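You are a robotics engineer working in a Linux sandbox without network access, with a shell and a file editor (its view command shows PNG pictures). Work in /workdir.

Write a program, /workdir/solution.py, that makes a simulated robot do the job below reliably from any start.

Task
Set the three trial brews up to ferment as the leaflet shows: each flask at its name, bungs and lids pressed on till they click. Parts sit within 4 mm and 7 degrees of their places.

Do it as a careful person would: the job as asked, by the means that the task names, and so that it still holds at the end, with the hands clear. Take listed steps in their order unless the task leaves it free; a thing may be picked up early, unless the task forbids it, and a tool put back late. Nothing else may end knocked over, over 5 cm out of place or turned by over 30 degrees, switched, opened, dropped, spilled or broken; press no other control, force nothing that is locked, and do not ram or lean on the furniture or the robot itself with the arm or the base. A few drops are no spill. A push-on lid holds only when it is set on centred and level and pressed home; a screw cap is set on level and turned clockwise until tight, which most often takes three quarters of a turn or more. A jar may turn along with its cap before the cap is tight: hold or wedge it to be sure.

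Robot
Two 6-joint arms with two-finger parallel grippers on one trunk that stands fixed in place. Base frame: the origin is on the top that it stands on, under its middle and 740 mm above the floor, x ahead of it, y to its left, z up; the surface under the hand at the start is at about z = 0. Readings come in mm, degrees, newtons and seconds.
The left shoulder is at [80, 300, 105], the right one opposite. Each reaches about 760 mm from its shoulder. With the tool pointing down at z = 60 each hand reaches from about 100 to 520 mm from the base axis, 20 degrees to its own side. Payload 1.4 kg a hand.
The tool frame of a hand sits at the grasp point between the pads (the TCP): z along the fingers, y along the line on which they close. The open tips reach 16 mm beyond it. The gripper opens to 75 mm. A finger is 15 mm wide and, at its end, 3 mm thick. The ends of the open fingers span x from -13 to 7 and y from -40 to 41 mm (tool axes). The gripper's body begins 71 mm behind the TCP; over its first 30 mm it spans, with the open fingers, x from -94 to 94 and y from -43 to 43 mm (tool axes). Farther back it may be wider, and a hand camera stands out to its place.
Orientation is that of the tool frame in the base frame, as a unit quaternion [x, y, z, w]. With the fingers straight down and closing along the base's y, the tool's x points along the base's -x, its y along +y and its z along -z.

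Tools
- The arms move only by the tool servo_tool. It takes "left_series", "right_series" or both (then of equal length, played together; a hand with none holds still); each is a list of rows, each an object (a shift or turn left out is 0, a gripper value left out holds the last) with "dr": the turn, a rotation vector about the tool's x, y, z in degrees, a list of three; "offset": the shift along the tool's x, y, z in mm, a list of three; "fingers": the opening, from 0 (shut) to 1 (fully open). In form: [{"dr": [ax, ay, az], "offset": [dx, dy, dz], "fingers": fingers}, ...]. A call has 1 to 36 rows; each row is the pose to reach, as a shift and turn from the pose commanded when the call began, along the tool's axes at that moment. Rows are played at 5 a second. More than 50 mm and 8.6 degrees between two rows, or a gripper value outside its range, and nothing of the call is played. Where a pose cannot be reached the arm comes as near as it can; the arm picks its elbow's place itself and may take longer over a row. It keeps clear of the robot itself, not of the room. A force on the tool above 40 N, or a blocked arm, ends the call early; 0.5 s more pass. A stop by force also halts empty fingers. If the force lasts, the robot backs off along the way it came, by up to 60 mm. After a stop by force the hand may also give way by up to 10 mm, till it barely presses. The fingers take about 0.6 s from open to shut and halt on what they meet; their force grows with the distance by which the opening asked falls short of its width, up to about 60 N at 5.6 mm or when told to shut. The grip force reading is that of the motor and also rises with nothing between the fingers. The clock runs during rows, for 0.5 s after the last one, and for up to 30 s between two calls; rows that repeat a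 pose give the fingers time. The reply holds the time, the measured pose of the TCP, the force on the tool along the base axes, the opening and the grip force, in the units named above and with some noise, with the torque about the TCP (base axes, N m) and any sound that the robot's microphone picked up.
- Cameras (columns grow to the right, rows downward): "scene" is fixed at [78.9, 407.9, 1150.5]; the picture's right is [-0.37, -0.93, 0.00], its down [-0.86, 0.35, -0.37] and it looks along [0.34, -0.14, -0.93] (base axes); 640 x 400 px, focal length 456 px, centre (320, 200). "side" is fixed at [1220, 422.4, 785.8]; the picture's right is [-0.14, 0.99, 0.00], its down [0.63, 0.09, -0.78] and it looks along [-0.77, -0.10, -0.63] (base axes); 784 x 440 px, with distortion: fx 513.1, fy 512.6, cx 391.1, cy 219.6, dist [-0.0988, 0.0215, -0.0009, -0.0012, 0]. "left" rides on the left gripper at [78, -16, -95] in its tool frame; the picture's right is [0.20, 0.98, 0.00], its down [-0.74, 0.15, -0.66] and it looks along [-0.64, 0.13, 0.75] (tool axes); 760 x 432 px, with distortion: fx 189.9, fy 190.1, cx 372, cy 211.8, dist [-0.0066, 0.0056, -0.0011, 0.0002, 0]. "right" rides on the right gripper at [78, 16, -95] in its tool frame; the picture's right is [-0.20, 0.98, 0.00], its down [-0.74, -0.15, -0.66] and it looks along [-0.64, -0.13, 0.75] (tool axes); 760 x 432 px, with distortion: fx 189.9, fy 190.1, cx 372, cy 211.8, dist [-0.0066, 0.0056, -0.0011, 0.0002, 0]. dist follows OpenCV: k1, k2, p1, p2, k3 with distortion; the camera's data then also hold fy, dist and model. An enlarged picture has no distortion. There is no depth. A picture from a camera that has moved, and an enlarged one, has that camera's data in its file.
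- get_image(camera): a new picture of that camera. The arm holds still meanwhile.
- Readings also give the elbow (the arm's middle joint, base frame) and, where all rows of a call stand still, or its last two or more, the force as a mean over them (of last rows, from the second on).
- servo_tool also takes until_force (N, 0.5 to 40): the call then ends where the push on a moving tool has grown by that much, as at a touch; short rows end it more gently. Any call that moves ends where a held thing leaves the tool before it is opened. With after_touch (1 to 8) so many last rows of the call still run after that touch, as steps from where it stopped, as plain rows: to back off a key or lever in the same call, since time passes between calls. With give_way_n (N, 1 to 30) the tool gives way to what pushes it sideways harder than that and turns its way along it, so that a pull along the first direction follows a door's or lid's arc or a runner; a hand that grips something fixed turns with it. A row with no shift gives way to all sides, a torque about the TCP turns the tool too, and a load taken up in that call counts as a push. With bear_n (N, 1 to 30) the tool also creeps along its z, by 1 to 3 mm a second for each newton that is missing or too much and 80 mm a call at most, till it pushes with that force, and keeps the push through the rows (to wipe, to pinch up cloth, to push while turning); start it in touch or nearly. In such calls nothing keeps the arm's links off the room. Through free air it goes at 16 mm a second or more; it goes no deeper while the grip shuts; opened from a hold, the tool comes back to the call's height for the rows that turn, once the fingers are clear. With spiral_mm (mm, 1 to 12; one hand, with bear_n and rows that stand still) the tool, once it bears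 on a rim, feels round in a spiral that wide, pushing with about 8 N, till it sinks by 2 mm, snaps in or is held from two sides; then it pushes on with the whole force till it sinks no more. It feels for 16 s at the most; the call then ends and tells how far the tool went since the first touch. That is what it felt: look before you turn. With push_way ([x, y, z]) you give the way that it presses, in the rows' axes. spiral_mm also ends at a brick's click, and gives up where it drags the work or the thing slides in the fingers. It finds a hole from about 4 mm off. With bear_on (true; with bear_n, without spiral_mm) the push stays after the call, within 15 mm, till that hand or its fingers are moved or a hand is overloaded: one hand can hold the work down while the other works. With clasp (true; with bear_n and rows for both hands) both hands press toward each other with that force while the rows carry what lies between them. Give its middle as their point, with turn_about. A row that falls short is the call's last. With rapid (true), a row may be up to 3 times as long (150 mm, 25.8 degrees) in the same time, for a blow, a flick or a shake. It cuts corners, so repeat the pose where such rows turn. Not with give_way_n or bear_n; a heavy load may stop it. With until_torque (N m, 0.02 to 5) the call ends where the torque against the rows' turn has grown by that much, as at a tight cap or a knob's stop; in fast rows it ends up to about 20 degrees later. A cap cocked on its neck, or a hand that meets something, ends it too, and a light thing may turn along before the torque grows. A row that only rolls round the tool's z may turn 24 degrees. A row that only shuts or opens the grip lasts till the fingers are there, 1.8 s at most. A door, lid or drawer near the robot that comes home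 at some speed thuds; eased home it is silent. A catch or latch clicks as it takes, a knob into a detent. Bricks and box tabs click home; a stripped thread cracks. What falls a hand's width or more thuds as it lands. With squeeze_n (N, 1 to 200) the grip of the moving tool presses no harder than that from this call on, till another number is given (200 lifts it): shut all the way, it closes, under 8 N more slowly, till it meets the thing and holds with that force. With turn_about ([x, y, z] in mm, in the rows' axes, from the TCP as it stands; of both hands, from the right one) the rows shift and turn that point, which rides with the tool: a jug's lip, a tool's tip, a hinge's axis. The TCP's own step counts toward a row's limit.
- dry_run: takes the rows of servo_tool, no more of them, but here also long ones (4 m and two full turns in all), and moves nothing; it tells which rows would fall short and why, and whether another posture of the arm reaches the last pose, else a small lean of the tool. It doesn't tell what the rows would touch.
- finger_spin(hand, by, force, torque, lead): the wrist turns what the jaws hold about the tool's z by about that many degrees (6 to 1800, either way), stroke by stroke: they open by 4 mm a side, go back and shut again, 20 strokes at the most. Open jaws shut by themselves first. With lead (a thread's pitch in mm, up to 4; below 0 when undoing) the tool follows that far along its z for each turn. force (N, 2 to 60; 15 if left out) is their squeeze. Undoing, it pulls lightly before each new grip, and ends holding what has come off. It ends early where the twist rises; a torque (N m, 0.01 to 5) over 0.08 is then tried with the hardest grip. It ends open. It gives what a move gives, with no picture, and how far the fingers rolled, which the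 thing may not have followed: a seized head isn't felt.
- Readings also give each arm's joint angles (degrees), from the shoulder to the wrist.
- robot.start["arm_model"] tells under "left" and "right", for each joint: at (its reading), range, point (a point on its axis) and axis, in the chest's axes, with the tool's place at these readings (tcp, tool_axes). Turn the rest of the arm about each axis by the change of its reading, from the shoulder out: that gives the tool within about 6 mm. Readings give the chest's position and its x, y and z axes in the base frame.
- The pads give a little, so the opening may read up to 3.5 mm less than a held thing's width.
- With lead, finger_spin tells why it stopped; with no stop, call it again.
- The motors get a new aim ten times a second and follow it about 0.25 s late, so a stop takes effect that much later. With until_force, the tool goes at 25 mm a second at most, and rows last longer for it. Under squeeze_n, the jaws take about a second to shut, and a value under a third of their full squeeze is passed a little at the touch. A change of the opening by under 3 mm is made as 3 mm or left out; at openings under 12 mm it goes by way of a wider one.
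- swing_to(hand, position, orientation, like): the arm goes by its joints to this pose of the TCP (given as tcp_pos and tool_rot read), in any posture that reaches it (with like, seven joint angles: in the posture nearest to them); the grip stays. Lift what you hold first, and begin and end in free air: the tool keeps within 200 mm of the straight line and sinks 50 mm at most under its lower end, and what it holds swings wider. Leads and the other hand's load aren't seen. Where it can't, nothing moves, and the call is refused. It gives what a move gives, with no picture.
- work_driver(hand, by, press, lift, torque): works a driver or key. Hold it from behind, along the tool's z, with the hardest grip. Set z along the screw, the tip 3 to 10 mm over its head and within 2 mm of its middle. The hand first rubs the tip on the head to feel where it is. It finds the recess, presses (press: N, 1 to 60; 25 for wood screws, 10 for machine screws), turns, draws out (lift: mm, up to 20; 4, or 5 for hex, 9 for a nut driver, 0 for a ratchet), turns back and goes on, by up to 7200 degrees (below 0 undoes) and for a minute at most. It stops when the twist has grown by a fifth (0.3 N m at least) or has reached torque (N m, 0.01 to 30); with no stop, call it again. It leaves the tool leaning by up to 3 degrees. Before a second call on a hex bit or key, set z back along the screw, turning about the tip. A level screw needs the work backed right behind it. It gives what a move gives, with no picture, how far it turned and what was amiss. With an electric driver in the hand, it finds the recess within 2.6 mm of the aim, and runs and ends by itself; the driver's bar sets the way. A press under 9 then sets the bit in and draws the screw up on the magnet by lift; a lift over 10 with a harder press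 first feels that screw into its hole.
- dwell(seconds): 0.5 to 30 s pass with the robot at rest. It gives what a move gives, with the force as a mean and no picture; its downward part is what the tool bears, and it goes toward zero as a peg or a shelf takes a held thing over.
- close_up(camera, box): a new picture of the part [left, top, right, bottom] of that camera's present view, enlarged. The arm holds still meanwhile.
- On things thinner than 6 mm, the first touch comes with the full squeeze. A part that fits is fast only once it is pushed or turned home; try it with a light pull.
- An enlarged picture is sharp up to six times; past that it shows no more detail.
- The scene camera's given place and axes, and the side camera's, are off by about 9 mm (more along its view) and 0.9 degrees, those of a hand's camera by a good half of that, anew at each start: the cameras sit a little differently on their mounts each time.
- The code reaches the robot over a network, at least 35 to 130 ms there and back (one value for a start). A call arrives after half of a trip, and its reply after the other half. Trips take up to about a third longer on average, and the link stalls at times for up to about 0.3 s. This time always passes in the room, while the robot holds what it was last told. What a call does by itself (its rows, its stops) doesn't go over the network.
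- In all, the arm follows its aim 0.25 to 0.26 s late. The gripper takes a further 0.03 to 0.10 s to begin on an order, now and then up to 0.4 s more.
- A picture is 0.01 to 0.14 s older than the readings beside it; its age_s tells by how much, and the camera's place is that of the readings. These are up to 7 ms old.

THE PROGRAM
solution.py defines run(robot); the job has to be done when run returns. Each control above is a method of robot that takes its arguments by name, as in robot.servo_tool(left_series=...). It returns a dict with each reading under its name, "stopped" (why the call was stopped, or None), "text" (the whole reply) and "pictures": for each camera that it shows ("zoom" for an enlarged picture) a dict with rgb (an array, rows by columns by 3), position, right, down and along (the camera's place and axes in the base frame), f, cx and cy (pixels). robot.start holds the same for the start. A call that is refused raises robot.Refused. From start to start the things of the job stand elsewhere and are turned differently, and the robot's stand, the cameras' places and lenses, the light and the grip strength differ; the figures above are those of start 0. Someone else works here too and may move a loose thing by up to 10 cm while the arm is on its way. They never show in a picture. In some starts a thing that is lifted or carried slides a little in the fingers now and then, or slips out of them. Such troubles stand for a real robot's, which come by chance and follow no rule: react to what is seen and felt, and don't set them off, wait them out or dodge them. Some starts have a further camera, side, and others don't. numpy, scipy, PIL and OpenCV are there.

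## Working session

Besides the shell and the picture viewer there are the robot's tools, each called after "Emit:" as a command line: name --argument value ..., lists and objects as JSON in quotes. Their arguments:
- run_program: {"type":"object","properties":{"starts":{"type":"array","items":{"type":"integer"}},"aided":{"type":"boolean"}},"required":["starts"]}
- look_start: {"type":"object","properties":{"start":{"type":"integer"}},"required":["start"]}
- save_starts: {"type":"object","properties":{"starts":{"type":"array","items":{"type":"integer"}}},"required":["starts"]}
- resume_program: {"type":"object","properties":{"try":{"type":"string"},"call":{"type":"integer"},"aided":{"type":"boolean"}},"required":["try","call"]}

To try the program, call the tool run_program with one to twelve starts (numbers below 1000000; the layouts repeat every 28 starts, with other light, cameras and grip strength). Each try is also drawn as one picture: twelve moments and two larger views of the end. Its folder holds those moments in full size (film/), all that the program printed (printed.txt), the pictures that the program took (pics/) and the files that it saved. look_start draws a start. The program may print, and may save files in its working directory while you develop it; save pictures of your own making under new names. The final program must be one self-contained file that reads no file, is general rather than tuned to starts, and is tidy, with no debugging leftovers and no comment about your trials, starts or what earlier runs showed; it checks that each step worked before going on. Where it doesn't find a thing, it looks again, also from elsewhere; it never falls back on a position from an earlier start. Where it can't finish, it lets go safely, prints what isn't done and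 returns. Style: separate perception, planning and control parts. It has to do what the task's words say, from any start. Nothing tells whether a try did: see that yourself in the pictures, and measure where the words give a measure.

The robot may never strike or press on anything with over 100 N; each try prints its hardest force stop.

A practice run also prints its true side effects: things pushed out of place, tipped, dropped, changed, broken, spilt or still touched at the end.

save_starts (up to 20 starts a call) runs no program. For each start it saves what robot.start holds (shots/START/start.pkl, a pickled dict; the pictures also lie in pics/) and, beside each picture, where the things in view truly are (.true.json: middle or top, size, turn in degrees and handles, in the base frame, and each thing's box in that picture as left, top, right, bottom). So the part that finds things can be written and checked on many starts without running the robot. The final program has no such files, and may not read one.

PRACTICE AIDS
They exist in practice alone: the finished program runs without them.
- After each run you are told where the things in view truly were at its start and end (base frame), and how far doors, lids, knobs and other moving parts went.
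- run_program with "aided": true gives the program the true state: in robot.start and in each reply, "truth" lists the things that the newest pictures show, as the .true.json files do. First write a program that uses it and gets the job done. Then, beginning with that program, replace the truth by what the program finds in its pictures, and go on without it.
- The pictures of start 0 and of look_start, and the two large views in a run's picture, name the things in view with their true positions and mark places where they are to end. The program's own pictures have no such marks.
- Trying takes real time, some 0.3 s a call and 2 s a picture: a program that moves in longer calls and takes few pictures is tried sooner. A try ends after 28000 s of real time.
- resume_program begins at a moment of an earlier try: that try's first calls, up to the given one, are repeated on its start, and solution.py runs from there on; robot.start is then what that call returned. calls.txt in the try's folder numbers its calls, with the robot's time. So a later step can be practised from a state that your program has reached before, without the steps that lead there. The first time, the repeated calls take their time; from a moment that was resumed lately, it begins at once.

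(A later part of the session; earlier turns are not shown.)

Emit:
resume_program --try "runs/013_start0" --call 178 --aided true

```text
start 0: the program ran to its end; ended at 309 s after 44 calls; force stops 0; side effects: none; picture: runs/016_start0/film.png
truly, at the start (base frame, mm): flask stand middle [441.0, 209.0, 12.0], turned -139.0 degrees; cider flask middle [576.0, 471.0, 78.0], turned -145.0 degrees; plum wine flask middle [725.0, 341.0, 78.0], turned -140.0 degrees; ginger beer flask middle [659.0, 579.0, 78.0], turned -106.0 degrees; catch jar middle [628.0, 212.0, 58.0], turned -134.0 degrees; airlock cup middle [347.0, -98.0, 52.0], turned -99.0 degrees; airlock float middle [253.0, 36.0, 15.0], turned -136.0 degrees; airlock cup middle [335.0, -167.0, 52.0], turned -99.0 degrees; airlock float middle [94.0, 69.0, 15.0], turned -147.0 degrees; blow-off tube middle [370.0, -247.0, 88.0], turned 173.0 degrees; bored bung middle [391.0, -5.0, 14.0], turned -153.0 degrees; bored bung middle [277.0, -21.0, 14.0], turned -101.0 degrees; bored bung middle [168.0, -124.0, 14.0], turned -133.0 degrees; airlock lid middle [141.0, -39.0, 6.0], turned -133.0 degrees; airlock lid middle [128.0, -183.0, 6.0], turned -140.0 degrees; airlock holder middle [335.0, -172.0, 35.0], turned -99.0 degrees
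truly, at the end (base frame, mm): flask stand middle [441.0, 209.0, 12.0], turned -139.0 degrees; cider flask middle [555.0, 299.0, 86.0], turned -163.0 degrees; plum wine flask middle [473.0, 231.0, 86.0], turned -168.0 degrees; ginger beer flask middle [395.0, 162.0, 86.0], turned -142.0 degrees; catch jar middle [328.0, 102.0, 66.0], turned -163.0 degrees; airlock cup middle [347.0, -98.0, 52.0], turned -99.0 degrees; airlock float middle [253.0, 36.0, 15.0], turned -136.0 degrees; airlock cup middle [335.0, -167.0, 52.0], turned -99.0 degrees; airlock float middle [94.0, 69.0, 15.0], turned -147.0 degrees; blow-off tube middle [370.0, -247.0, 88.0], turned 173.0 degrees; bored bung middle [391.0, -5.0, 14.0], turned -153.0 degrees; bored bung middle [380.0, 168.0, 177.0], turned -52.0 degrees; bored bung middle [168.0, -124.0, 14.0], turned -133.0 degrees; airlock lid middle [141.0, -39.0, 6.0], turned -133.0 degrees; airlock lid middle [128.0, -183.0, 6.0], turned -140.0 degrees; airlock holder middle [335.0, -172.0, 35.0], turned -99.0 degrees
calls 222 sim 309 real 90 wait 83
```

```bash
cd /workdir && cat $(ls -d runs/* | tail -1)/log.txt | tail -n +18 | cut -c1-260
```

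```text
   [191] left bung True 41/48 local [12.   1.6 37. ] tilt 0.2
   [191] left ginger True 66/65 local [65.6  5.8  7.8] tilt 0.4
   [192] come_in miss [-1.3  0.4 -2.1] dq [ 4  6 24 19 -8 15] z 206.7
   [193] left bung True 49/49 local [11.8  1.7 37.2] tilt 0.7
   [193] left ginger True 64/64 local [65.7  5.8  7.8] tilt 0.3
   [194] come_in miss [ 0.5  1.7 -0.2] dq [ 38  23 -28  37 -19  -7] z 208.6
   [195] left bung True 46/46 local [11.8  1.7 37.2] tilt 0.5
   [195] left ginger True 63/63 local [65.7  5.9  7.7] tilt 0.3
   [196] come_in miss [-1.1 -2.   0.3] dq [-32  -1  -6   8 -17 -11] z 209.1
   [197] left bung True 47/46 local [11.9  1.7 37.1] tilt 0.3
   [197] left ginger True 65/65 local [65.7  5.9  7.7] tilt 0.3
   [198] come_in miss [-0.3  1.8 -0.4] dq [24 -5  8 18  8 16] z 208.4
   [199] left bung True 47/47 local [11.9  1.7 37.2] tilt 0.5
   [199] left ginger True 63/63 local [65.7  5.9  7.7] tilt 0.3
   [200] come_in miss [ 0.2 -1.2  1. ] dq [-18   6 -22   2  -5 -23] z 209.7
   [201] left bung True 46/46 local [11.9  1.7 37.2] tilt 0.4
   [201] left ginger True 64/64 local [65.7  5.9  7.7] tilt 0.3
   offset [-1.1  1.1 24.9] true [('ginger b', [395.0, 162.0, 86.0], [8.0, 163.0]), ('bored bu', [386.0, 164.0, 190.0], [175.0, 204.0])]
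  [202] glide miss [ 0.4 -0.8  1. ] dq [-23  27 -51  31  35  26] z 202.8
  [203] glide miss [-0.3 -0.2  1.4] dq [-15   2 -33  31  25  20] z 197.1
  [204] bear [-0.  -0.  -1.5] [380.1 165.3 197.1] F [0.3, -0.1, 1.9]
     off [ 0.1 -0.5 12.4] tilt [-0.   0.2]
  [205] bear [-0. -0. -3.] [380.  165.8 197.2] F [-0.6, -0.9, 2.8]
     off [ 0.3 -1.  12.4] tilt [0.  0.2]
  [206] left bung True 55/57 local [11.7  1.7 37.3] tilt 0.2
  offset [-0.7 -1.  12.2] true [('ginger b', [395.0, 162.0, 86.0], [8.0, 163.0]), ('bored bu', [386.0, 165.0, 177.0], [163.0, 192.0])]
  [207] bear [-0. -0. -6.] [379.3 163.8 196.9] F [-0.9, -0.3, 5.5]
     off [ 0.2  1.2 12.1] tilt [0.  0.2]
  [208] bear [-0. -0. -9.] [379.7 165.  197. ] F [-0.3, -0.5, 9.1]
     off [ 0.3 -0.  12.2] tilt [0.2 0.2]
  [209] bear [ -0.  -0. -12.] [379.6 163.1 196.3] F [-1.4, 0.4, 9.4]
     off [-0.1  1.8 11.5] tilt [ 0.2 -0.1]
  [210] left bung True 55/60 local [11.6  1.7 37.4] tilt 0.3
  offset [-0.7  2.  11.7] true [('ginger b', [395.0, 162.0, 86.0], [8.0, 163.0]), ('bored bu', [386.0, 165.0, 177.0], [162.0, 192.0])]
  [211] bear [ -0.  -0. -15.] [379.1 164.  196.1] F [-0.4, -0.4, 15.0]
     off [ 0.6  1.2 11.2] tilt [ 0.3 -0.1]
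  [212] bear [ -0.  -0. -18.] [379.9 165.2 196. ] F [-0.2, -0.7, 16.3]
     off [ 0.2 -0.2 11.1] tilt [ 0.4 -0.1]
  [213] bear [ -0.  -0. -21.] [378.6 163.5 191.5] F [-0.3, 0.6, 18.9]
     off [1.3 2.  6.5] tilt [ 0.4 -0.7]
  [214] left bung True 17/43 local [ 9.8  2.  34.6] tilt 3.1
  offset [0.5 1.6 9.8] true [('ginger b', [395.0, 162.0, 86.0], [8.0, 163.0]), ('bored bu', [386.0, 165.0, 177.0], [161.0, 192.0])]
  [215] bear [ -0.  -0. -24.] [377.6 163.9 185.9] F [2.5, -1.2, 22.0]
     off [1.2 1.5 4.6] tilt [ 1.1 -0.8]
  [216] bear [ -0.  -0. -27.] [370.9 168.6 172.5] F [2.1, -0.3, 23.4]
     off [10.7 -1.1 -9.4] tilt [ 0.4 -3.7]
  [217] bear [ -0.  -0. -30.] [370.3 167.1 172.1] F [-1.2, 1.1, 32.1]
     off [ 9.9  0.6 -9.5] tilt [ 0.5 -2.1]
  [218] bear [ -0.  -0. -33.] [370.  167.  171.8] F [-1.6, 0.5, 34.8]
     off [ 9.9  0.9 -9.8] tilt [ 0.6 -1.8]
  
left_width: 31.1
left_finger_force: 18.5
left_joint angles: [23.7, -7.2, 0.0, 104.9, 46.5, 88.1, -4.6]
left_elbow: [48.0, 305.1, 367.0]
right_tcp_pos: [350.6, -230.0, 332.4]
right_tool_rot: [-0.114, 0.932, 0.042, 0.34]
right_force: [0.0, 0.7, -0.1]
right_ft_torque: [0.0, 0.01, -0.02]
right_width: 75.0
right_finger_force: 0.1
right_joint angles: [13.4, -4.9, 0.0, 64.2, 80.6, 89.6, -0.4]
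right_elbow: [57.9, -301.1, 368.1]
left joints allow a turn about the tool's z of: [120.0, -130.0]
chest position: [0.1, 0.1, 105.0]
chest axes: [[1.0, 0.0, 0.0004], [0.0, 1.0, 0.0002], [-0.0004, -0.0002, 1.0]]
  [219] bear [0 0 0] [372.1 169.8 177.2] F [1.0, 0.3, 3.8]
  [221] glide miss [ 1.3  1.1 -0.8] dq [ 35  24  -5  -4 -14 -13] z 203.8
  [222] left bung False 16/17 local [  9.1  -1.2 132. ] tilt 1.5
  [222] left ginger True 55/54 local [65.7  5.9  7.6] tilt 0.3
== checkpoint 222 real 90 wait 83
```

```bash
cd /workdir && ls && wc -l src/* tools/*.py | tail -60 && cat src/a_base.py src/b_shapes.py
```

```text
__pycache__
out
pics
runs
shots
solution.py
src
start0
tools
   205 src/a_base.py
   369 src/b_shapes.py
   197 src/c_edges.py
   196 src/d_world.py
   217 src/e_eyes.py
   225 src/f_find.py
   183 src/g_plan.py
   201 src/h_grips.py
   140 src/i_control.py
   150 src/j_handle.py
    69 src/k_task.py
    16 tools/cam.py
    95 tools/debug.py
    29 tools/dev.py
    25 tools/e1.py
    38 tools/e2.py
    37 tools/e3.py
    23 tools/e4.py
    46 tools/fitarm.py
    71 tools/fitstand.py
    41 tools/geo.py
    23 tools/k0.py
    42 tools/kin.py
    41 tools/lab.py
    12 tools/mont.py
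    11 tools/t1.py
    30 tools/t10.py
    36 tools/t11.py
    37 tools/t12.py
    17 tools/t13.py
     7 tools/t14.py
    16 tools/t15.py
     9 tools/t16.py
     7 tools/t17.py
    26 tools/t18.py
    11 tools/t19.py
    28 tools/t2.py
    21 tools/t20.py
     8 tools/t21.py
    32 tools/t22.py
    19 tools/t23.py
    23 tools/t3.py
    38 tools/t4.py
    19 tools/t5.py
    17 tools/t6.py
    31 tools/t7.py
    13 tools/t8.py
    20 tools/t9.py
    10 tools/truth.py
    13 tools/x1.py
  3190 total
"""Sets up the three trial brews as the leaflet shows.

Parts of this file:
  MODEL       frames, the arm's kinematics and the shapes of the things
  PERCEPTION  finding things in pictures, and a filter that calibrates arm and cameras from them
  PLANNING    grips and collision-free ways
  CONTROL     moving the soft arm exactly, and pressing with it
  TASK        the leaflet's steps, each checked before the next

Lengths are in mm and angles in radians, unless a name says otherwise.
"""
import itertools

import cv2
import numpy as np
from scipy.ndimage import gaussian_filter1d
from scipy.sparse.csgraph import dijkstra
from scipy.spatial import ConvexHull, KDTree
from scipy.spatial.transform import Rotation

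DEG = np.pi / 180
UP = np.array([0.0, 0.0, 1.0])


class Failure(Exception):
    """A step that can't be done as things stand."""


# ======================================================================================
# MODEL: frames
# ======================================================================================

def unit(v):
    return v / np.maximum(np.linalg.norm(v, axis=-1, keepdims=True), 1e-9)


def wrap(angle):
    return (angle + np.pi) % (2 * np.pi) - np.pi


def turn(axis, angle):
    """Rotation matrices about x, y or z (axis 0, 1, 2), for any shape of angle."""
    c, s = np.cos(angle), np.sin(angle)
    i, j = (axis + 1) % 3, (axis + 2) % 3
    out = np.zeros(np.shape(angle) + (3, 3))
    out[..., axis, axis] = 1
    out[..., i, i] = out[..., j, j] = c
    out[..., j, i] = s
    out[..., i, j] = -s
    return out


def frame(position=(0, 0, 0), rotation=np.eye(3)):
    out = np.zeros(np.broadcast_shapes(np.shape(position)[:-1], rotation.shape[:-2]) + (4, 4))
    out[..., :3, :3], out[..., :3, 3], out[..., 3, 3] = rotation, position, 1
    return out


def upright(position, yaw=0.0):
    return frame(position, turn(2, yaw))


def inverse(pose):
    return frame(-pose[:3, :3].T @ pose[:3, 3], pose[:3, :3].T)


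def apply(pose, points):
    return np.asarray(points, float) @ pose[:3, :3].T + pose[:3, 3]


def shifted(pose, shift):
    return frame(pose[..., :3, 3] + shift, pose[..., :3, :3])


def twist_to_frame(twist):
    return frame(twist[:3], cv2.Rodrigues(np.array(twist[3:], float))[0])


def frame_to_twist(pose):
    return np.r_[pose[:3, 3], Rotation.from_matrix(pose[:3, :3]).as_rotvec()]


def yaw_of(pose):
    return np.arctan2(pose[1, 0], pose[0, 0])


def tilt_of(pose):
    return np.arccos(np.clip(pose[2, 2], -1, 1))


def cross_matrix(v):
    return np.array([[0, -v[2], v[1]], [v[2], 0, -v[0]], [-v[1], v[0], 0]])


def adjoint(pose):
    """Carries a small twist from the axes of pose into those of its parent."""
    out = np.zeros((6, 6))
    out[:3, :3] = out[3:, 3:] = pose[:3, :3]
    out[:3, 3:] = cross_matrix(pose[:3, 3]) @ pose[:3, :3]
    return out


# ======================================================================================
# MODEL: the arm
# ======================================================================================

TOOL_DOWN = np.diag([-1.0, 1.0, -1.0])


def tool_rotation(heading, pitch):
    """Fingers closing level, leaning out from straight down by pitch towards heading."""
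    return turn(2, heading) @ turn(1, -np.asarray(pitch)) @ TOOL_DOWN


def heading_of(tool):
    return np.arctan2(-tool[0, 1], tool[1, 1])


class Kinematics:
    """One arm. Joints are counted from the posture with the upper arm up and the tool down."""

    AXES = (2, 1, 1, 1, 0, 2)
    LINKS = np.array([[20, 0, 105], [0, 0, 264], [245, 0, 60], [0, 0, -74], [0, 0, 0], [-44, 0, -166.3]])
    MASSES = ((1, (0, 0, 132), 1.47), (2, (122, 0, 54), 0.98), (3, (0, 0, -50), 0.47),
              (4, (0, 0, -10), 0.4), (5, (0, 0, -70), 0.7))
    STIFFNESS = np.array([80.0, 80, 80, 10, 10, 10])                 # N m per radian
    # How far a moving joint stops short: without load, and for each N m of its motor.
    FRICTION = np.array([[0.25, 0.12, 0.1, 0.1, 0.32, 0.4], [0.05, 0.067, 0.065, 0.28, 0.28, 0.28]]) * DEG

    def __init__(self, side):
        self.side = side
        self.sign = 1 if side == "left" else -1
        self.base = np.array([60.0, 300 * self.sign, 0])
        self.low = np.array([-160.5 - 12.5 * self.sign, -88, -88, -178, -88, -118]) * DEG
        self.high = np.array([160.5 - 12.5 * self.sign, 118, 85, -2, 88, 118]) * DEG

    def from_reading(self, angles):
        a, s = angles, self.sign
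        return np.array([-s * a[0], a[1], a[3] - 90, a[4] - 90, s * (a[5] - 90), s * a[6]]) * DEG

    def to_reading(self, q):
        q, s = np.degrees(q).tolist(), self.sign
        return [-s * q[0], q[1], 0.0, q[2] + 90, q[3] + 90, s * q[4] + 90, s * q[5]]

    def links(self, q):
        """Origins and rotations of the six links, and the TCP, for any batch of postures."""
        q = np.asarray(q, float)
        origin, rotation = np.broadcast_to(self.base, q.shape[:-1] + (3,)), np.eye(3)
        origins, rotations = [], []
        for j, axis in enumerate(self.AXES):
            rotation = rotation @ turn(axis, q[..., j])
            origins.append(origin)
            rotations.append(rotation)
            origin = origin + rotation @ self.LINKS[j]
        return np.stack(origins, -2), np.stack(rotations, -3), origin

    def forward(self, q):
        _, rotations, tcp = self.links(q)
        return frame(tcp, rotations[..., 5, :, :] @ TOOL_DOWN)

    def jacobian(self, q):
        """The TCP's shift and turn in base axes for each joint."""
        origins, rotations, tcp = self.links(q)
        axes = rotations[np.arange(6), :, self.AXES]
        return np.vstack([np.cross(axes, tcp - origins).T, axes.T])

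    def lag_for(self, q, force):
        """How far the motors must aim ahead for the TCP to exert a force."""
        return 1e-3 * self.jacobian(q)[:3].T @ force / self.STIFFNESS

    def friction(self, q, lag):
        return self.FRICTION[0] + self.FRICTION[1] * np.abs(self.STIFFNESS * lag - self.gravity_torque(q))

    def gravity_torque(self, q):
        origins, rotations, _ = self.links(q)
        axes = rotations[np.arange(6), :, self.AXES]
        torque = np.zeros(6)
        for link, centre, mass in self.MASSES:
            arms = origins[link] + rotations[link] @ centre - origins[:link + 1]
            torque[:link + 1] -= 9.81e-3 * mass * (axes[:link + 1] * np.cross(arms, UP)).sum(1)
        return torque

    def inverse(self, pose):
        """Elbow-up postures for any batch of poses; NaN where the pose is too far."""
        flange = pose[..., :3, :3] @ TOOL_DOWN
        wrist = pose[..., :3, 3] - flange @ self.LINKS[5] - self.base
        bearing = np.arctan2(wrist[..., 1], wrist[..., 0])
        rest = turn(2, -bearing) @ flange
        pitch = np.arctan2(rest[..., 0, 2], rest[..., 2, 2])
        swing = np.arcsin(np.clip(-rest[..., 1, 2], -1, 1))
        roll = np.arctan2(rest[..., 1, 0], rest[..., 1, 1])
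        upper, fore, drop = self.LINKS[1, 2], np.linalg.norm(self.LINKS[2]), -self.LINKS[3, 2]
        out = np.hypot(wrist[..., 0], wrist[..., 1]) - self.LINKS[0, 0] + drop * np.sin(pitch)
        height = wrist[..., 2] - self.LINKS[0, 2] + drop * np.cos(pitch)
        cosine = (out ** 2 + height ** 2 - upper ** 2 - fore ** 2) / (2 * upper * fore)
        bend = np.arccos(np.where(np.abs(cosine) <= 1, cosine, np.nan))
        shoulder = np.arctan2(out, height) - np.arctan2(fore * np.sin(bend), upper + fore * np.cos(bend))
        elbow = bend - np.arctan2(self.LINKS[2, 0], self.LINKS[2, 2])
        return np.stack([bearing, shoulder, elbow, pitch - shoulder - elbow, swing, roll], -1)

    def room(self, q):
        """How far the nearest joint is from its limit; below 0 if the posture can't be had."""
        return np.nan_to_num(np.minimum(q - self.low, self.high - q), nan=-1.0).min(-1)


# ======================================================================================
# MODEL: the things
# ======================================================================================

# Colour under neutral light, how far its hue may stray, and the least share of its saturation.
MATERIALS = {
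    "any": ((128, 128, 128), 9.0, 1.0),
    "table": ((135, 160, 178), 0.035, 0.3),
    "red": ((165, 62, 44), 0.06, 0.6),
    "yellow": ((210, 178, 42), 0.06, 0.45),
    "green": ((66, 138, 66), 0.05, 0.45),
    "blue": ((70, 108, 185), 0.05, 0.6),
    "cider": ((195, 128, 30), 0.06, 0.5),
    "plum": ((112, 32, 56), 0.07, 0.45),
    "ginger": ((192, 186, 138), 0.035, 0.5),
    "water": ((160, 192, 215), 0.04, 0.3),
    "paper": ((214, 208, 188), 0.035, 0.2),
    "white": ((192, 190, 185), 0.04, 0.0),
    "wood": ((178, 134, 76), 0.045, 0.6),
    "dark": ((78, 80, 84), 0.05, 0.0),
}
MATERIAL_INDEX = {name: i for i, name in enumerate(MATERIALS)}
ANY = MATERIAL_INDEX["any"]


class Outline:
    """Samples of a thing's edges in its own axes.

    Each has a point, a tangent, a direction into the face that is seen beside it, that face's
    material, the material on the other side (ANY for the background) and whether it is seen.
    """

    FIELDS = ("points", "tangents", "inward", "inner", "outer", "seen")

    def __init__(self, points, tangents, inward, inner, outer, seen):
        count = len(points)
        self.points = np.asarray(points, float)
        self.tangents = np.broadcast_to(tangents, (count, 3))
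        self.inward = np.broadcast_to(inward, (count, 3))
        self.inner = np.broadcast_to(inner, count)
        self.outer = np.broadcast_to(outer, count)
        self.seen = np.broadcast_to(seen, count)

    @classmethod
    def join(cls, outlines):
        return cls(*(np.concatenate([getattr(o, name) for o in outlines]) for name in cls.FIELDS))

    def pick(self, mask):
        return Outline(*(getattr(self, name)[mask] for name in self.FIELDS))


class Hull:
    """A convex solid, as the planes round some points."""

    def __init__(self, corners, planes=None):
        self.corners = np.asarray(corners, float)
        if planes is None:
            planes = np.unique(ConvexHull(self.corners).equations.round(5), axis=0)
        self.planes = planes

    def skin(self, step):
        """Points along the solid's edges and across its faces, about step apart."""
        triangles = self.corners[ConvexHull(self.corners).simplices]
        ends = np.concatenate([triangles[:, [0, 1]], triangles[:, [1, 2]], triangles[:, [0, 2]]])
        share = np.linspace(0, 1, 13)[:, None, None]
        points = np.concatenate([self.corners, (share * ends[:, 0] + (1 - share) * ends[:, 1]).reshape(-1, 3)])
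        return points[np.unique(np.floor(points / step), axis=0, return_index=True)[1]]

    def moved(self, pose):
        normals = self.planes[:, :3] @ pose[:3, :3].T
        return Hull(apply(pose, self.corners), np.c_[normals, self.planes[:, 3] - normals @ pose[:3, 3]])

    def distance(self, points):
        """Distance from outside; a little short of the truth beside edges."""
        return (points @ self.planes[:, :3].T + self.planes[:, 3]).max(-1)

    def hides(self, points, eye, margin=0.0):
        """Whether the solid, grown by margin, lies between each point and the eye."""
        start = self.planes[:, :3] @ eye + self.planes[:, 3] - margin
        slope = (points - eye) @ self.planes[:, :3].T
        cut = -start / np.where(np.abs(slope) < 1e-9, 1e-9, slope)
        enter = np.where(slope < 0, cut, 0).max(1)
        leave = np.where(slope >= 0, cut, 1).min(1)
        return enter < leave


def box_hull(low, high):
    return Hull(list(itertools.product(*zip(low, high))))


def round_hull(rings, centre=(0, 0)):
    angles = np.arange(16) * np.pi / 8
    return Hull([(centre[0] + r * np.cos(a), centre[1] + r * np.sin(a), z) for r, z in rings for a in angles])


class Lathe:
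    """A turned shape. Each row is (radius, height, material of the face that follows, use).

    The rows run from the bottom outwards, up, and inwards. In use, "o" says that the ring at
    the row is a usable edge and "|" that the face after it has a usable silhouette.
    """

    def __init__(self, rows, centre=(0, 0), step=3.0):
        self.profile = np.array([row[:2] for row in rows], float)
        self.materials = [MATERIAL_INDEX[row[2]] for row in rows]
        self.uses = [row[3] for row in rows]
        self.centre = np.array([*centre, 0.0])
        self.counts = [int(np.clip(2 * np.pi * r / step, 16, 48)) for r in self.profile[:, 0]]
        lengths = np.linalg.norm(np.diff(self.profile, axis=0), axis=1)
        self.side_counts = np.clip(lengths / (0.6 * step), 2, 14).astype(int)

    def outline(self, eye):
        eye = eye - self.centre
        along = unit(np.diff(self.profile, axis=0))
        parts = [self._ring(i, along, eye) for i, use in enumerate(self.uses) if "o" in use]
        parts += [self._sides(i, along[i], eye) for i, use in enumerate(self.uses) if "|" in use]
        out = Outline.join(parts)
        out.seen = out.seen & ~self._hides(out.points, eye)
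        out.points = out.points + self.centre
        return out

    @staticmethod
    def _spun(vector, angles):
        return np.c_[vector[..., 0] * np.cos(angles), vector[..., 0] * np.sin(angles), vector[..., 1] + 0 * angles]

    def _ring(self, i, along, eye):
        angles = np.arange(self.counts[i]) * 2 * np.pi / self.counts[i]
        points = self._spun(self.profile[i], angles)
        sight = unit(eye - points)
        before, after = ((self._spun(np.array([along[k, 1], -along[k, 0]]), angles) * sight).sum(1)
                         for k in (i - 1, i))
        use_after = after > before
        inward = np.where(use_after[:, None], self._spun(along[i], angles), self._spun(-along[i - 1], angles))
        inner = np.where(use_after, self.materials[i], self.materials[i - 1])
        other = np.where(use_after, self.materials[i - 1], self.materials[i])
        inner = np.where(np.maximum(before, after) < 0.35, ANY, inner)       # a face seen flat mirrors the room
        lesser = np.minimum(before, after)
        seen = (np.maximum(before, after) > 0.15) & ((lesser < 0) | (lesser > 0.08))
        tangents = np.c_[-np.sin(angles), np.cos(angles), 0 * angles]
        return Outline(points, tangents, inward, inner, np.where(lesser > 0, other, ANY), seen)

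    def _sides(self, i, along, eye):
        share = np.tile((np.arange(self.side_counts[i]) + 0.5) / self.side_counts[i], 2)
        spots = self.profile[i] + share[:, None] * (self.profile[i + 1] - self.profile[i])
        cosine = (spots[:, 0] + along[0] / along[1] * (eye[2] - spots[:, 1])) / max(np.hypot(*eye[:2]), 1e-6)
        hand = np.repeat([-1, 1], self.side_counts[i])
        angles = np.arctan2(eye[1], eye[0]) + hand * np.arccos(np.clip(cosine, -1, 1))
        inward = self._spun(np.array([-along[1], along[0]]), angles)
        return Outline(self._spun(spots, angles), self._spun(along, angles), inward,
                       self.materials[i], ANY, np.abs(cosine) < 0.9)

    def _hides(self, points, eye):
        outer = self.profile[:np.argmax(self.profile[:, 1]) + 1]
        rays = points[:, None] + np.geomspace(1, 160, 36)[:, None] * unit(eye - points)[:, None]
        radius = np.interp(rays[..., 2], outer[:, 1] + 1e-6 * np.arange(len(outer)), outer[:, 0], 0, 0)
        return (np.hypot(rays[..., 0], rays[..., 1]) < radius - 0.4).any(1)


class Block:
    """A box that stands on the table; its top may be narrower in y than its foot."""

    def __init__(self, size, material, top_width=None):
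        length, width, height = size
        corners = np.array([(x * length / 2, y * wide / 2, z) for x in (-1, 1) for y in (-1, 1)
                            for z, wide in ((0, width), (height, top_width or width))])
        self.hull = Hull(corners)
        self.material = MATERIAL_INDEX[material]
        on_face = np.abs(corners @ self.hull.planes[:, :3].T + self.hull.planes[:, 3]) < 0.05
        self.edges = [(corners[i], corners[j], self.hull.planes[on_face[i] & on_face[j], :3])
                      for i, j in itertools.combinations(range(8), 2) if (on_face[i] & on_face[j]).sum() == 2]

    def outline(self, eye):
        parts = []
        for start, end, normals in self.edges:
            count = int(np.clip(np.linalg.norm(end - start) / 10, 3, 24))
            points, tangent = start + np.linspace(0.05, 0.95, count)[:, None] * (end - start), unit(end - start)
            facing = unit(eye - points) @ normals.T
            inward = np.cross(normals, tangent)
            inward *= -np.sign((inward * normals[::-1]).sum(1))[:, None]
            seen = (facing.max(1) > 0.15) & (facing.min(1) < 0)
            parts.append(Outline(points, tangent, inward[facing.argmax(1)], self.material, ANY, seen))
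        return Outline.join(parts)


class Patch:
    """A coloured rectangle on a level, dark face."""

    def __init__(self, centre, half, material):
        self.centre, self.half = np.array(centre, float), np.array([*half, 0.0])
        self.material = MATERIAL_INDEX[material]

    def outline(self, eye):
        axes, parts = np.eye(3), []
        for (k, count, reach), s in itertools.product(((0, 8, 0.9), (1, 3, 0.5)), (-1, 1)):
            run = np.linspace(-reach, reach, count)[:, None] * axes[k]
            points = self.centre + (s * axes[1 - k] + run) * self.half
            parts.append(Outline(points, axes[k], -s * axes[1 - k], self.material, MATERIAL_INDEX["dark"],
                                 unit(eye - points)[:, 2] > 0.2))
        return Outline.join(parts)


class Pipe:
    """A pipe bent into an upside-down U in the x-z plane, with its long leg on the z axis."""

    def __init__(self, radius, span, top, bend, short_end):
        self.sizes = np.array([radius, span, top, bend, short_end], float)

    def centre_line(self):
        _, span, top, bend, short_end = self.sizes
        arc = np.linspace(0, np.pi / 2, 6)
        line = [(0, z) for z in np.linspace(3, top - bend - 4, 30)]
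        line += [(bend - bend * np.cos(a), top - bend + bend * np.sin(a)) for a in arc]
        line += [(x, top) for x in np.linspace(bend + 4, span - bend - 4, 14)]
        line += [(span - bend + bend * np.sin(a), top - bend + bend * np.cos(a)) for a in arc]
        line += [(span, z) for z in np.linspace(top - bend - 3, short_end + 2, 7)]
        return np.insert(np.array(line), 1, 0, axis=1)

    def outline(self, eye):
        line = self.centre_line()
        tangents = unit(np.gradient(line, axis=0))
        across = np.cross(tangents, unit(eye - line))
        seen = np.linalg.norm(across, axis=1) > 0.35
        return Outline.join([Outline(line + s * self.sizes[0] * unit(across), tangents, -s * unit(across),
                                     MATERIAL_INDEX["white"], ANY, seen) for s in (-1, 1)])


class Stroke:
    """A line that is an edge from wherever it is seen."""

    def __init__(self, corners, inward, material):
        self.corners, self.inward, self.material = np.array(corners, float), inward, MATERIAL_INDEX[material]

    def outline(self, eye):
        return Outline.join([Outline(a + np.linspace(0.12, 0.88, 9)[:, None] * (b - a), unit(b - a), self.inward,
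                                     self.material, ANY, True) for a, b in itertools.pairwise(self.corners)])


class Shape:
    """What a kind of thing looks like (pieces) and the room that it takes (hulls)."""

    def __init__(self, pieces, hulls):
        self.pieces, self.hulls = pieces, hulls
        self.corners = np.concatenate([hull.corners for hull in hulls])
        self.middle = (self.corners.min(0) + self.corners.max(0)) / 2
        self.height = self.corners[:, 2].max()
        self.skin = np.concatenate([hull.skin(20) for hull in hulls])
        self.size = np.ptp(self.corners, axis=0).max()

    def outline(self, eye):
        return Outline.join([piece.outline(eye) for piece in self.pieces])


BREWS = ("cider", "plum", "ginger")
VESSELS = BREWS + ("water",)
WELLS = {"cider": (-145, 6, 8), "plum": (-40, 6, 8), "ginger": (65, 6, 8), "water": (155, 6, 8)}
STAND_TOP = 24.0
CUP_SEATS = ((-75, 0, 10), (-5, 0, 10))
TUBE_SEAT = (70, 0, 5)
TUBE_SPAN = 90.0


def flask_shape(liquid):
    return Shape([Lathe([(0, 0, liquid, ""), (33, 0, liquid, ""), (34.5, 3, liquid, ""), (34.5, 16, liquid, "|"),
                         (34.5, 32, liquid, ""), (36.25, 39.5, "paper", "o|"), (36.25, 75.9, liquid, "o"),
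                         (34.5, 84, liquid, "|"), (34.5, 105.5, "any", "o"), (34.5, 110, "any", "|"),
                         (18, 127, "any", "o|"), (18, 151, "any", ""), (19.2, 151, "any", "|"),
                         (19.2, 155, "any", "o"), (14.4, 155, "any", "o"), (14.4, 130, "any", "")])],
                 [round_hull([(36, 0), (36, 109), (18, 127)]), round_hull([(18, 127), (19, 155)])])


def stand_shape():
    pieces = [Block((400, 110, STAND_TOP), "dark")]
    for name, (x, _, _) in WELLS.items():
        pieces += [Patch((x, -43.6, STAND_TOP), (35.1, 8.2), name), Patch((x, 50, STAND_TOP), (34.2, 3.6), name)]
    return Shape(pieces, [box_hull((-200, -55, 0), (200, 55, STAND_TOP))])


def leaflet_shape():
    card = Block((420, 193, 265), "paper", top_width=6)
    return Shape([card], [card.hull])


SHAPES = {
    "stand": stand_shape(),
    **{name: flask_shape(name) for name in BREWS},
    "water": Shape([Lathe([(0, 0, "any", ""), (25.1, 0, "any", ""), (25.1, 8, "any", "|"), (25.1, 92, "any", ""),
                           (25.1, 104, "blue", ""), (26, 104, "blue", "o|"), (26, 115, "blue", "o"),
                           (10.4, 115, "blue", "o"), (8, 112.6, "blue", "")])],
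                   [round_hull([(26, 0), (26, 115)])]),
    "bung": Shape([Lathe([(0, 0, "red", ""), (11.8, 0, "red", "o|"), (13.8, 7.5, "red", "|"), (13.8, 16, "red", ""),
                          (19, 16, "red", "o|"), (19, 28, "red", "o"), (6.6, 28, "red", "o"), (5.2, 26.6, "red", "")],
                         step=2.5)],
                  [round_hull([(12, 0), (14, 16)]), round_hull([(19, 16), (19, 28)])]),
    "float": Shape([Lathe([(0, 0, "yellow", ""), (10.5, 0, "yellow", "o|"), (10.5, 30, "yellow", "o"),
                           (0, 30, "yellow", "")], step=2.0)],
                   [round_hull([(10.5, 0), (10.5, 30)])]),
    "lid": Shape([Lathe([(0, 0, "green", ""), (21, 0, "green", "o|"), (21, 12, "green", "o"), (0, 12, "green", "")],
                        step=2.5)],
                 [round_hull([(21, 0), (21, 12)])]),
    "cup": Shape([Lathe([(0, 0, "white", ""), (3.2, 0, "white", "o|"), (4.8, 3.5, "white", "|"), (4.8, 22, "white", ""),
                         (11, 22, "any", "|"), (17, 28, "white", "o|"), (17, 84, "white", "o"),
                         (14, 84, "white", "o"), (14, 30, "white", "")])],
                 [round_hull([(4.8, 0), (4.8, 22)]), round_hull([(11, 22), (17, 28), (17, 84)])]),
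    "holder": Shape([Block((200, 70, 32), "wood"),
                     Lathe([(0, 32, "wood", ""), (11, 32, "wood", "|"), (11, 70, "wood", "o"), (6, 70, "wood", "")],
                           TUBE_SEAT[:2])],
                    [box_hull((-100, -35, 0), (100, 35, 32)), round_hull([(11, 32), (11, 70)], TUBE_SEAT[:2])]),
    "tube": Shape([Pipe(4.8, TUBE_SPAN, 161, 16.5, 122),
                   Lathe([(0, 96, "white", ""), (3.2, 96, "white", "o|"), (4.8, 100, "white", "|"),
                          (4.8, 116, "white", ""), (8, 116, "white", "o|"), (8, 120, "white", "o"),
                          (4.8, 120, "white", "")], (TUBE_SPAN, 0))],
                  [round_hull([(5, 0), (5, 160)]), box_hull((-5, -5, 154), (TUBE_SPAN + 5, 5, 166)),
                   round_hull([(5, 96), (8, 118), (5, 160)], (TUBE_SPAN, 0))]),
    "leaflet": leaflet_shape(),
}


# ======================================================================================
# MODEL: the room that the robot takes
# ======================================================================================

def open_fingers_shape():
    """The open fingers' edges as the hand's own camera sees them."""
    outer = np.array([(7, 39.3, 15.4), (7.3, 43.9, -12.5), (8.8, 53, -36)])
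    inner = np.array([(6.7, 37.2, 16), (-4.8, 37.3, 16.2), (-17.2, 37.4, 3.4), (-32.4, 38.2, -13.2)])
    strokes = [Stroke(line * (1, s, 1), (0, s * way, 0), "dark") for line, way in ((outer, -1), (inner, 1))
               for s in (-1, 1)]
    return Shape(strokes, [box_hull((-32, -53, -36), (10, 53, 16))])


OPEN = 75.0
# A finger in tool axes as (x, thickness, z): its tip, and the rest up to the gripper's body.
FINGER_PARTS = (((7, 2.5, 16), (-6, 2.5, 16), (7, 6.5, -12), (-32, 4, -12)),
                ((7, 6.5, -12), (-32, 4, -12), (7, 28, -68), (-50, 28, -68), (-100, 20, -68), (-100, 14, -62)))
FINGER_HULLS = [(s, Hull([(x, s * y, z) for x, thick, z in part for y in (0, thick)]))
                for s in (-1, 1) for part in FINGER_PARTS]
GRIPPER_BODY = box_hull((-100, -56, -105), (6, 56, -68))
LINK_BALLS = ([(1, (0, 0, z), 44) for z in range(44, 221, 44)] + [(1, (0, 0, 264), 56)]
              + [(2, (x, 0, min(x, 60)), 42) for x in range(35, 246, 35)]
              + [(3, (x, 0, z), 44) for x, z in ((0, -10), (0, -45), (0, -74), (35, -45), (60, -70))]
              + [(5, (0, 0, z), 42) for z in (-25, -50)])
MAST = [round_hull([(50, 0), (50, 25), (40, 90)]),
        Hull([(x + dx, y, z) for x, z in ((3, 80), (-170, 600)) for dx in (-22, 22) for y in (-22, 22)])]


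def finger_hulls(opening):
    return [hull.moved(frame((0, s * opening / 2, 0))) for s, hull in FINGER_HULLS]


def camera_balls(kinematics):
    """The hand camera and its stick in tool axes, as x, y, z and radius."""
    y = -18 * kinematics.sign
    return np.array([(86, y, -105, 18)] + [(x, y * (x + 44) / 130, -118 + 0.15 * x, 9) for x in (10, 25, 40, 55, 70)])


def link_balls(kinematics, q):
    """The arm's links as x, y, z and radius, for any batch of postures."""
    origins, rotations, _ = kinematics.links(q)
    links, centres, radii = (np.array(column) for column in zip(*LINK_BALLS))
    centres = origins[..., links, :] + np.einsum("...nij,nj->...ni", rotations[..., links, :, :], centres)
    return np.concatenate([centres, np.broadcast_to(radii[:, None], centres.shape[:-1] + (1,))], -1)


def foot_hulls(kinematics):
    """The plate and the column that an arm stands on."""
    x, y, _ = kinematics.base
    return [box_hull((x - 38, y - 100, 0), (x + 38, y + 100, 8)), round_hull([(52, 0), (60, 140)], (x, y))]
```

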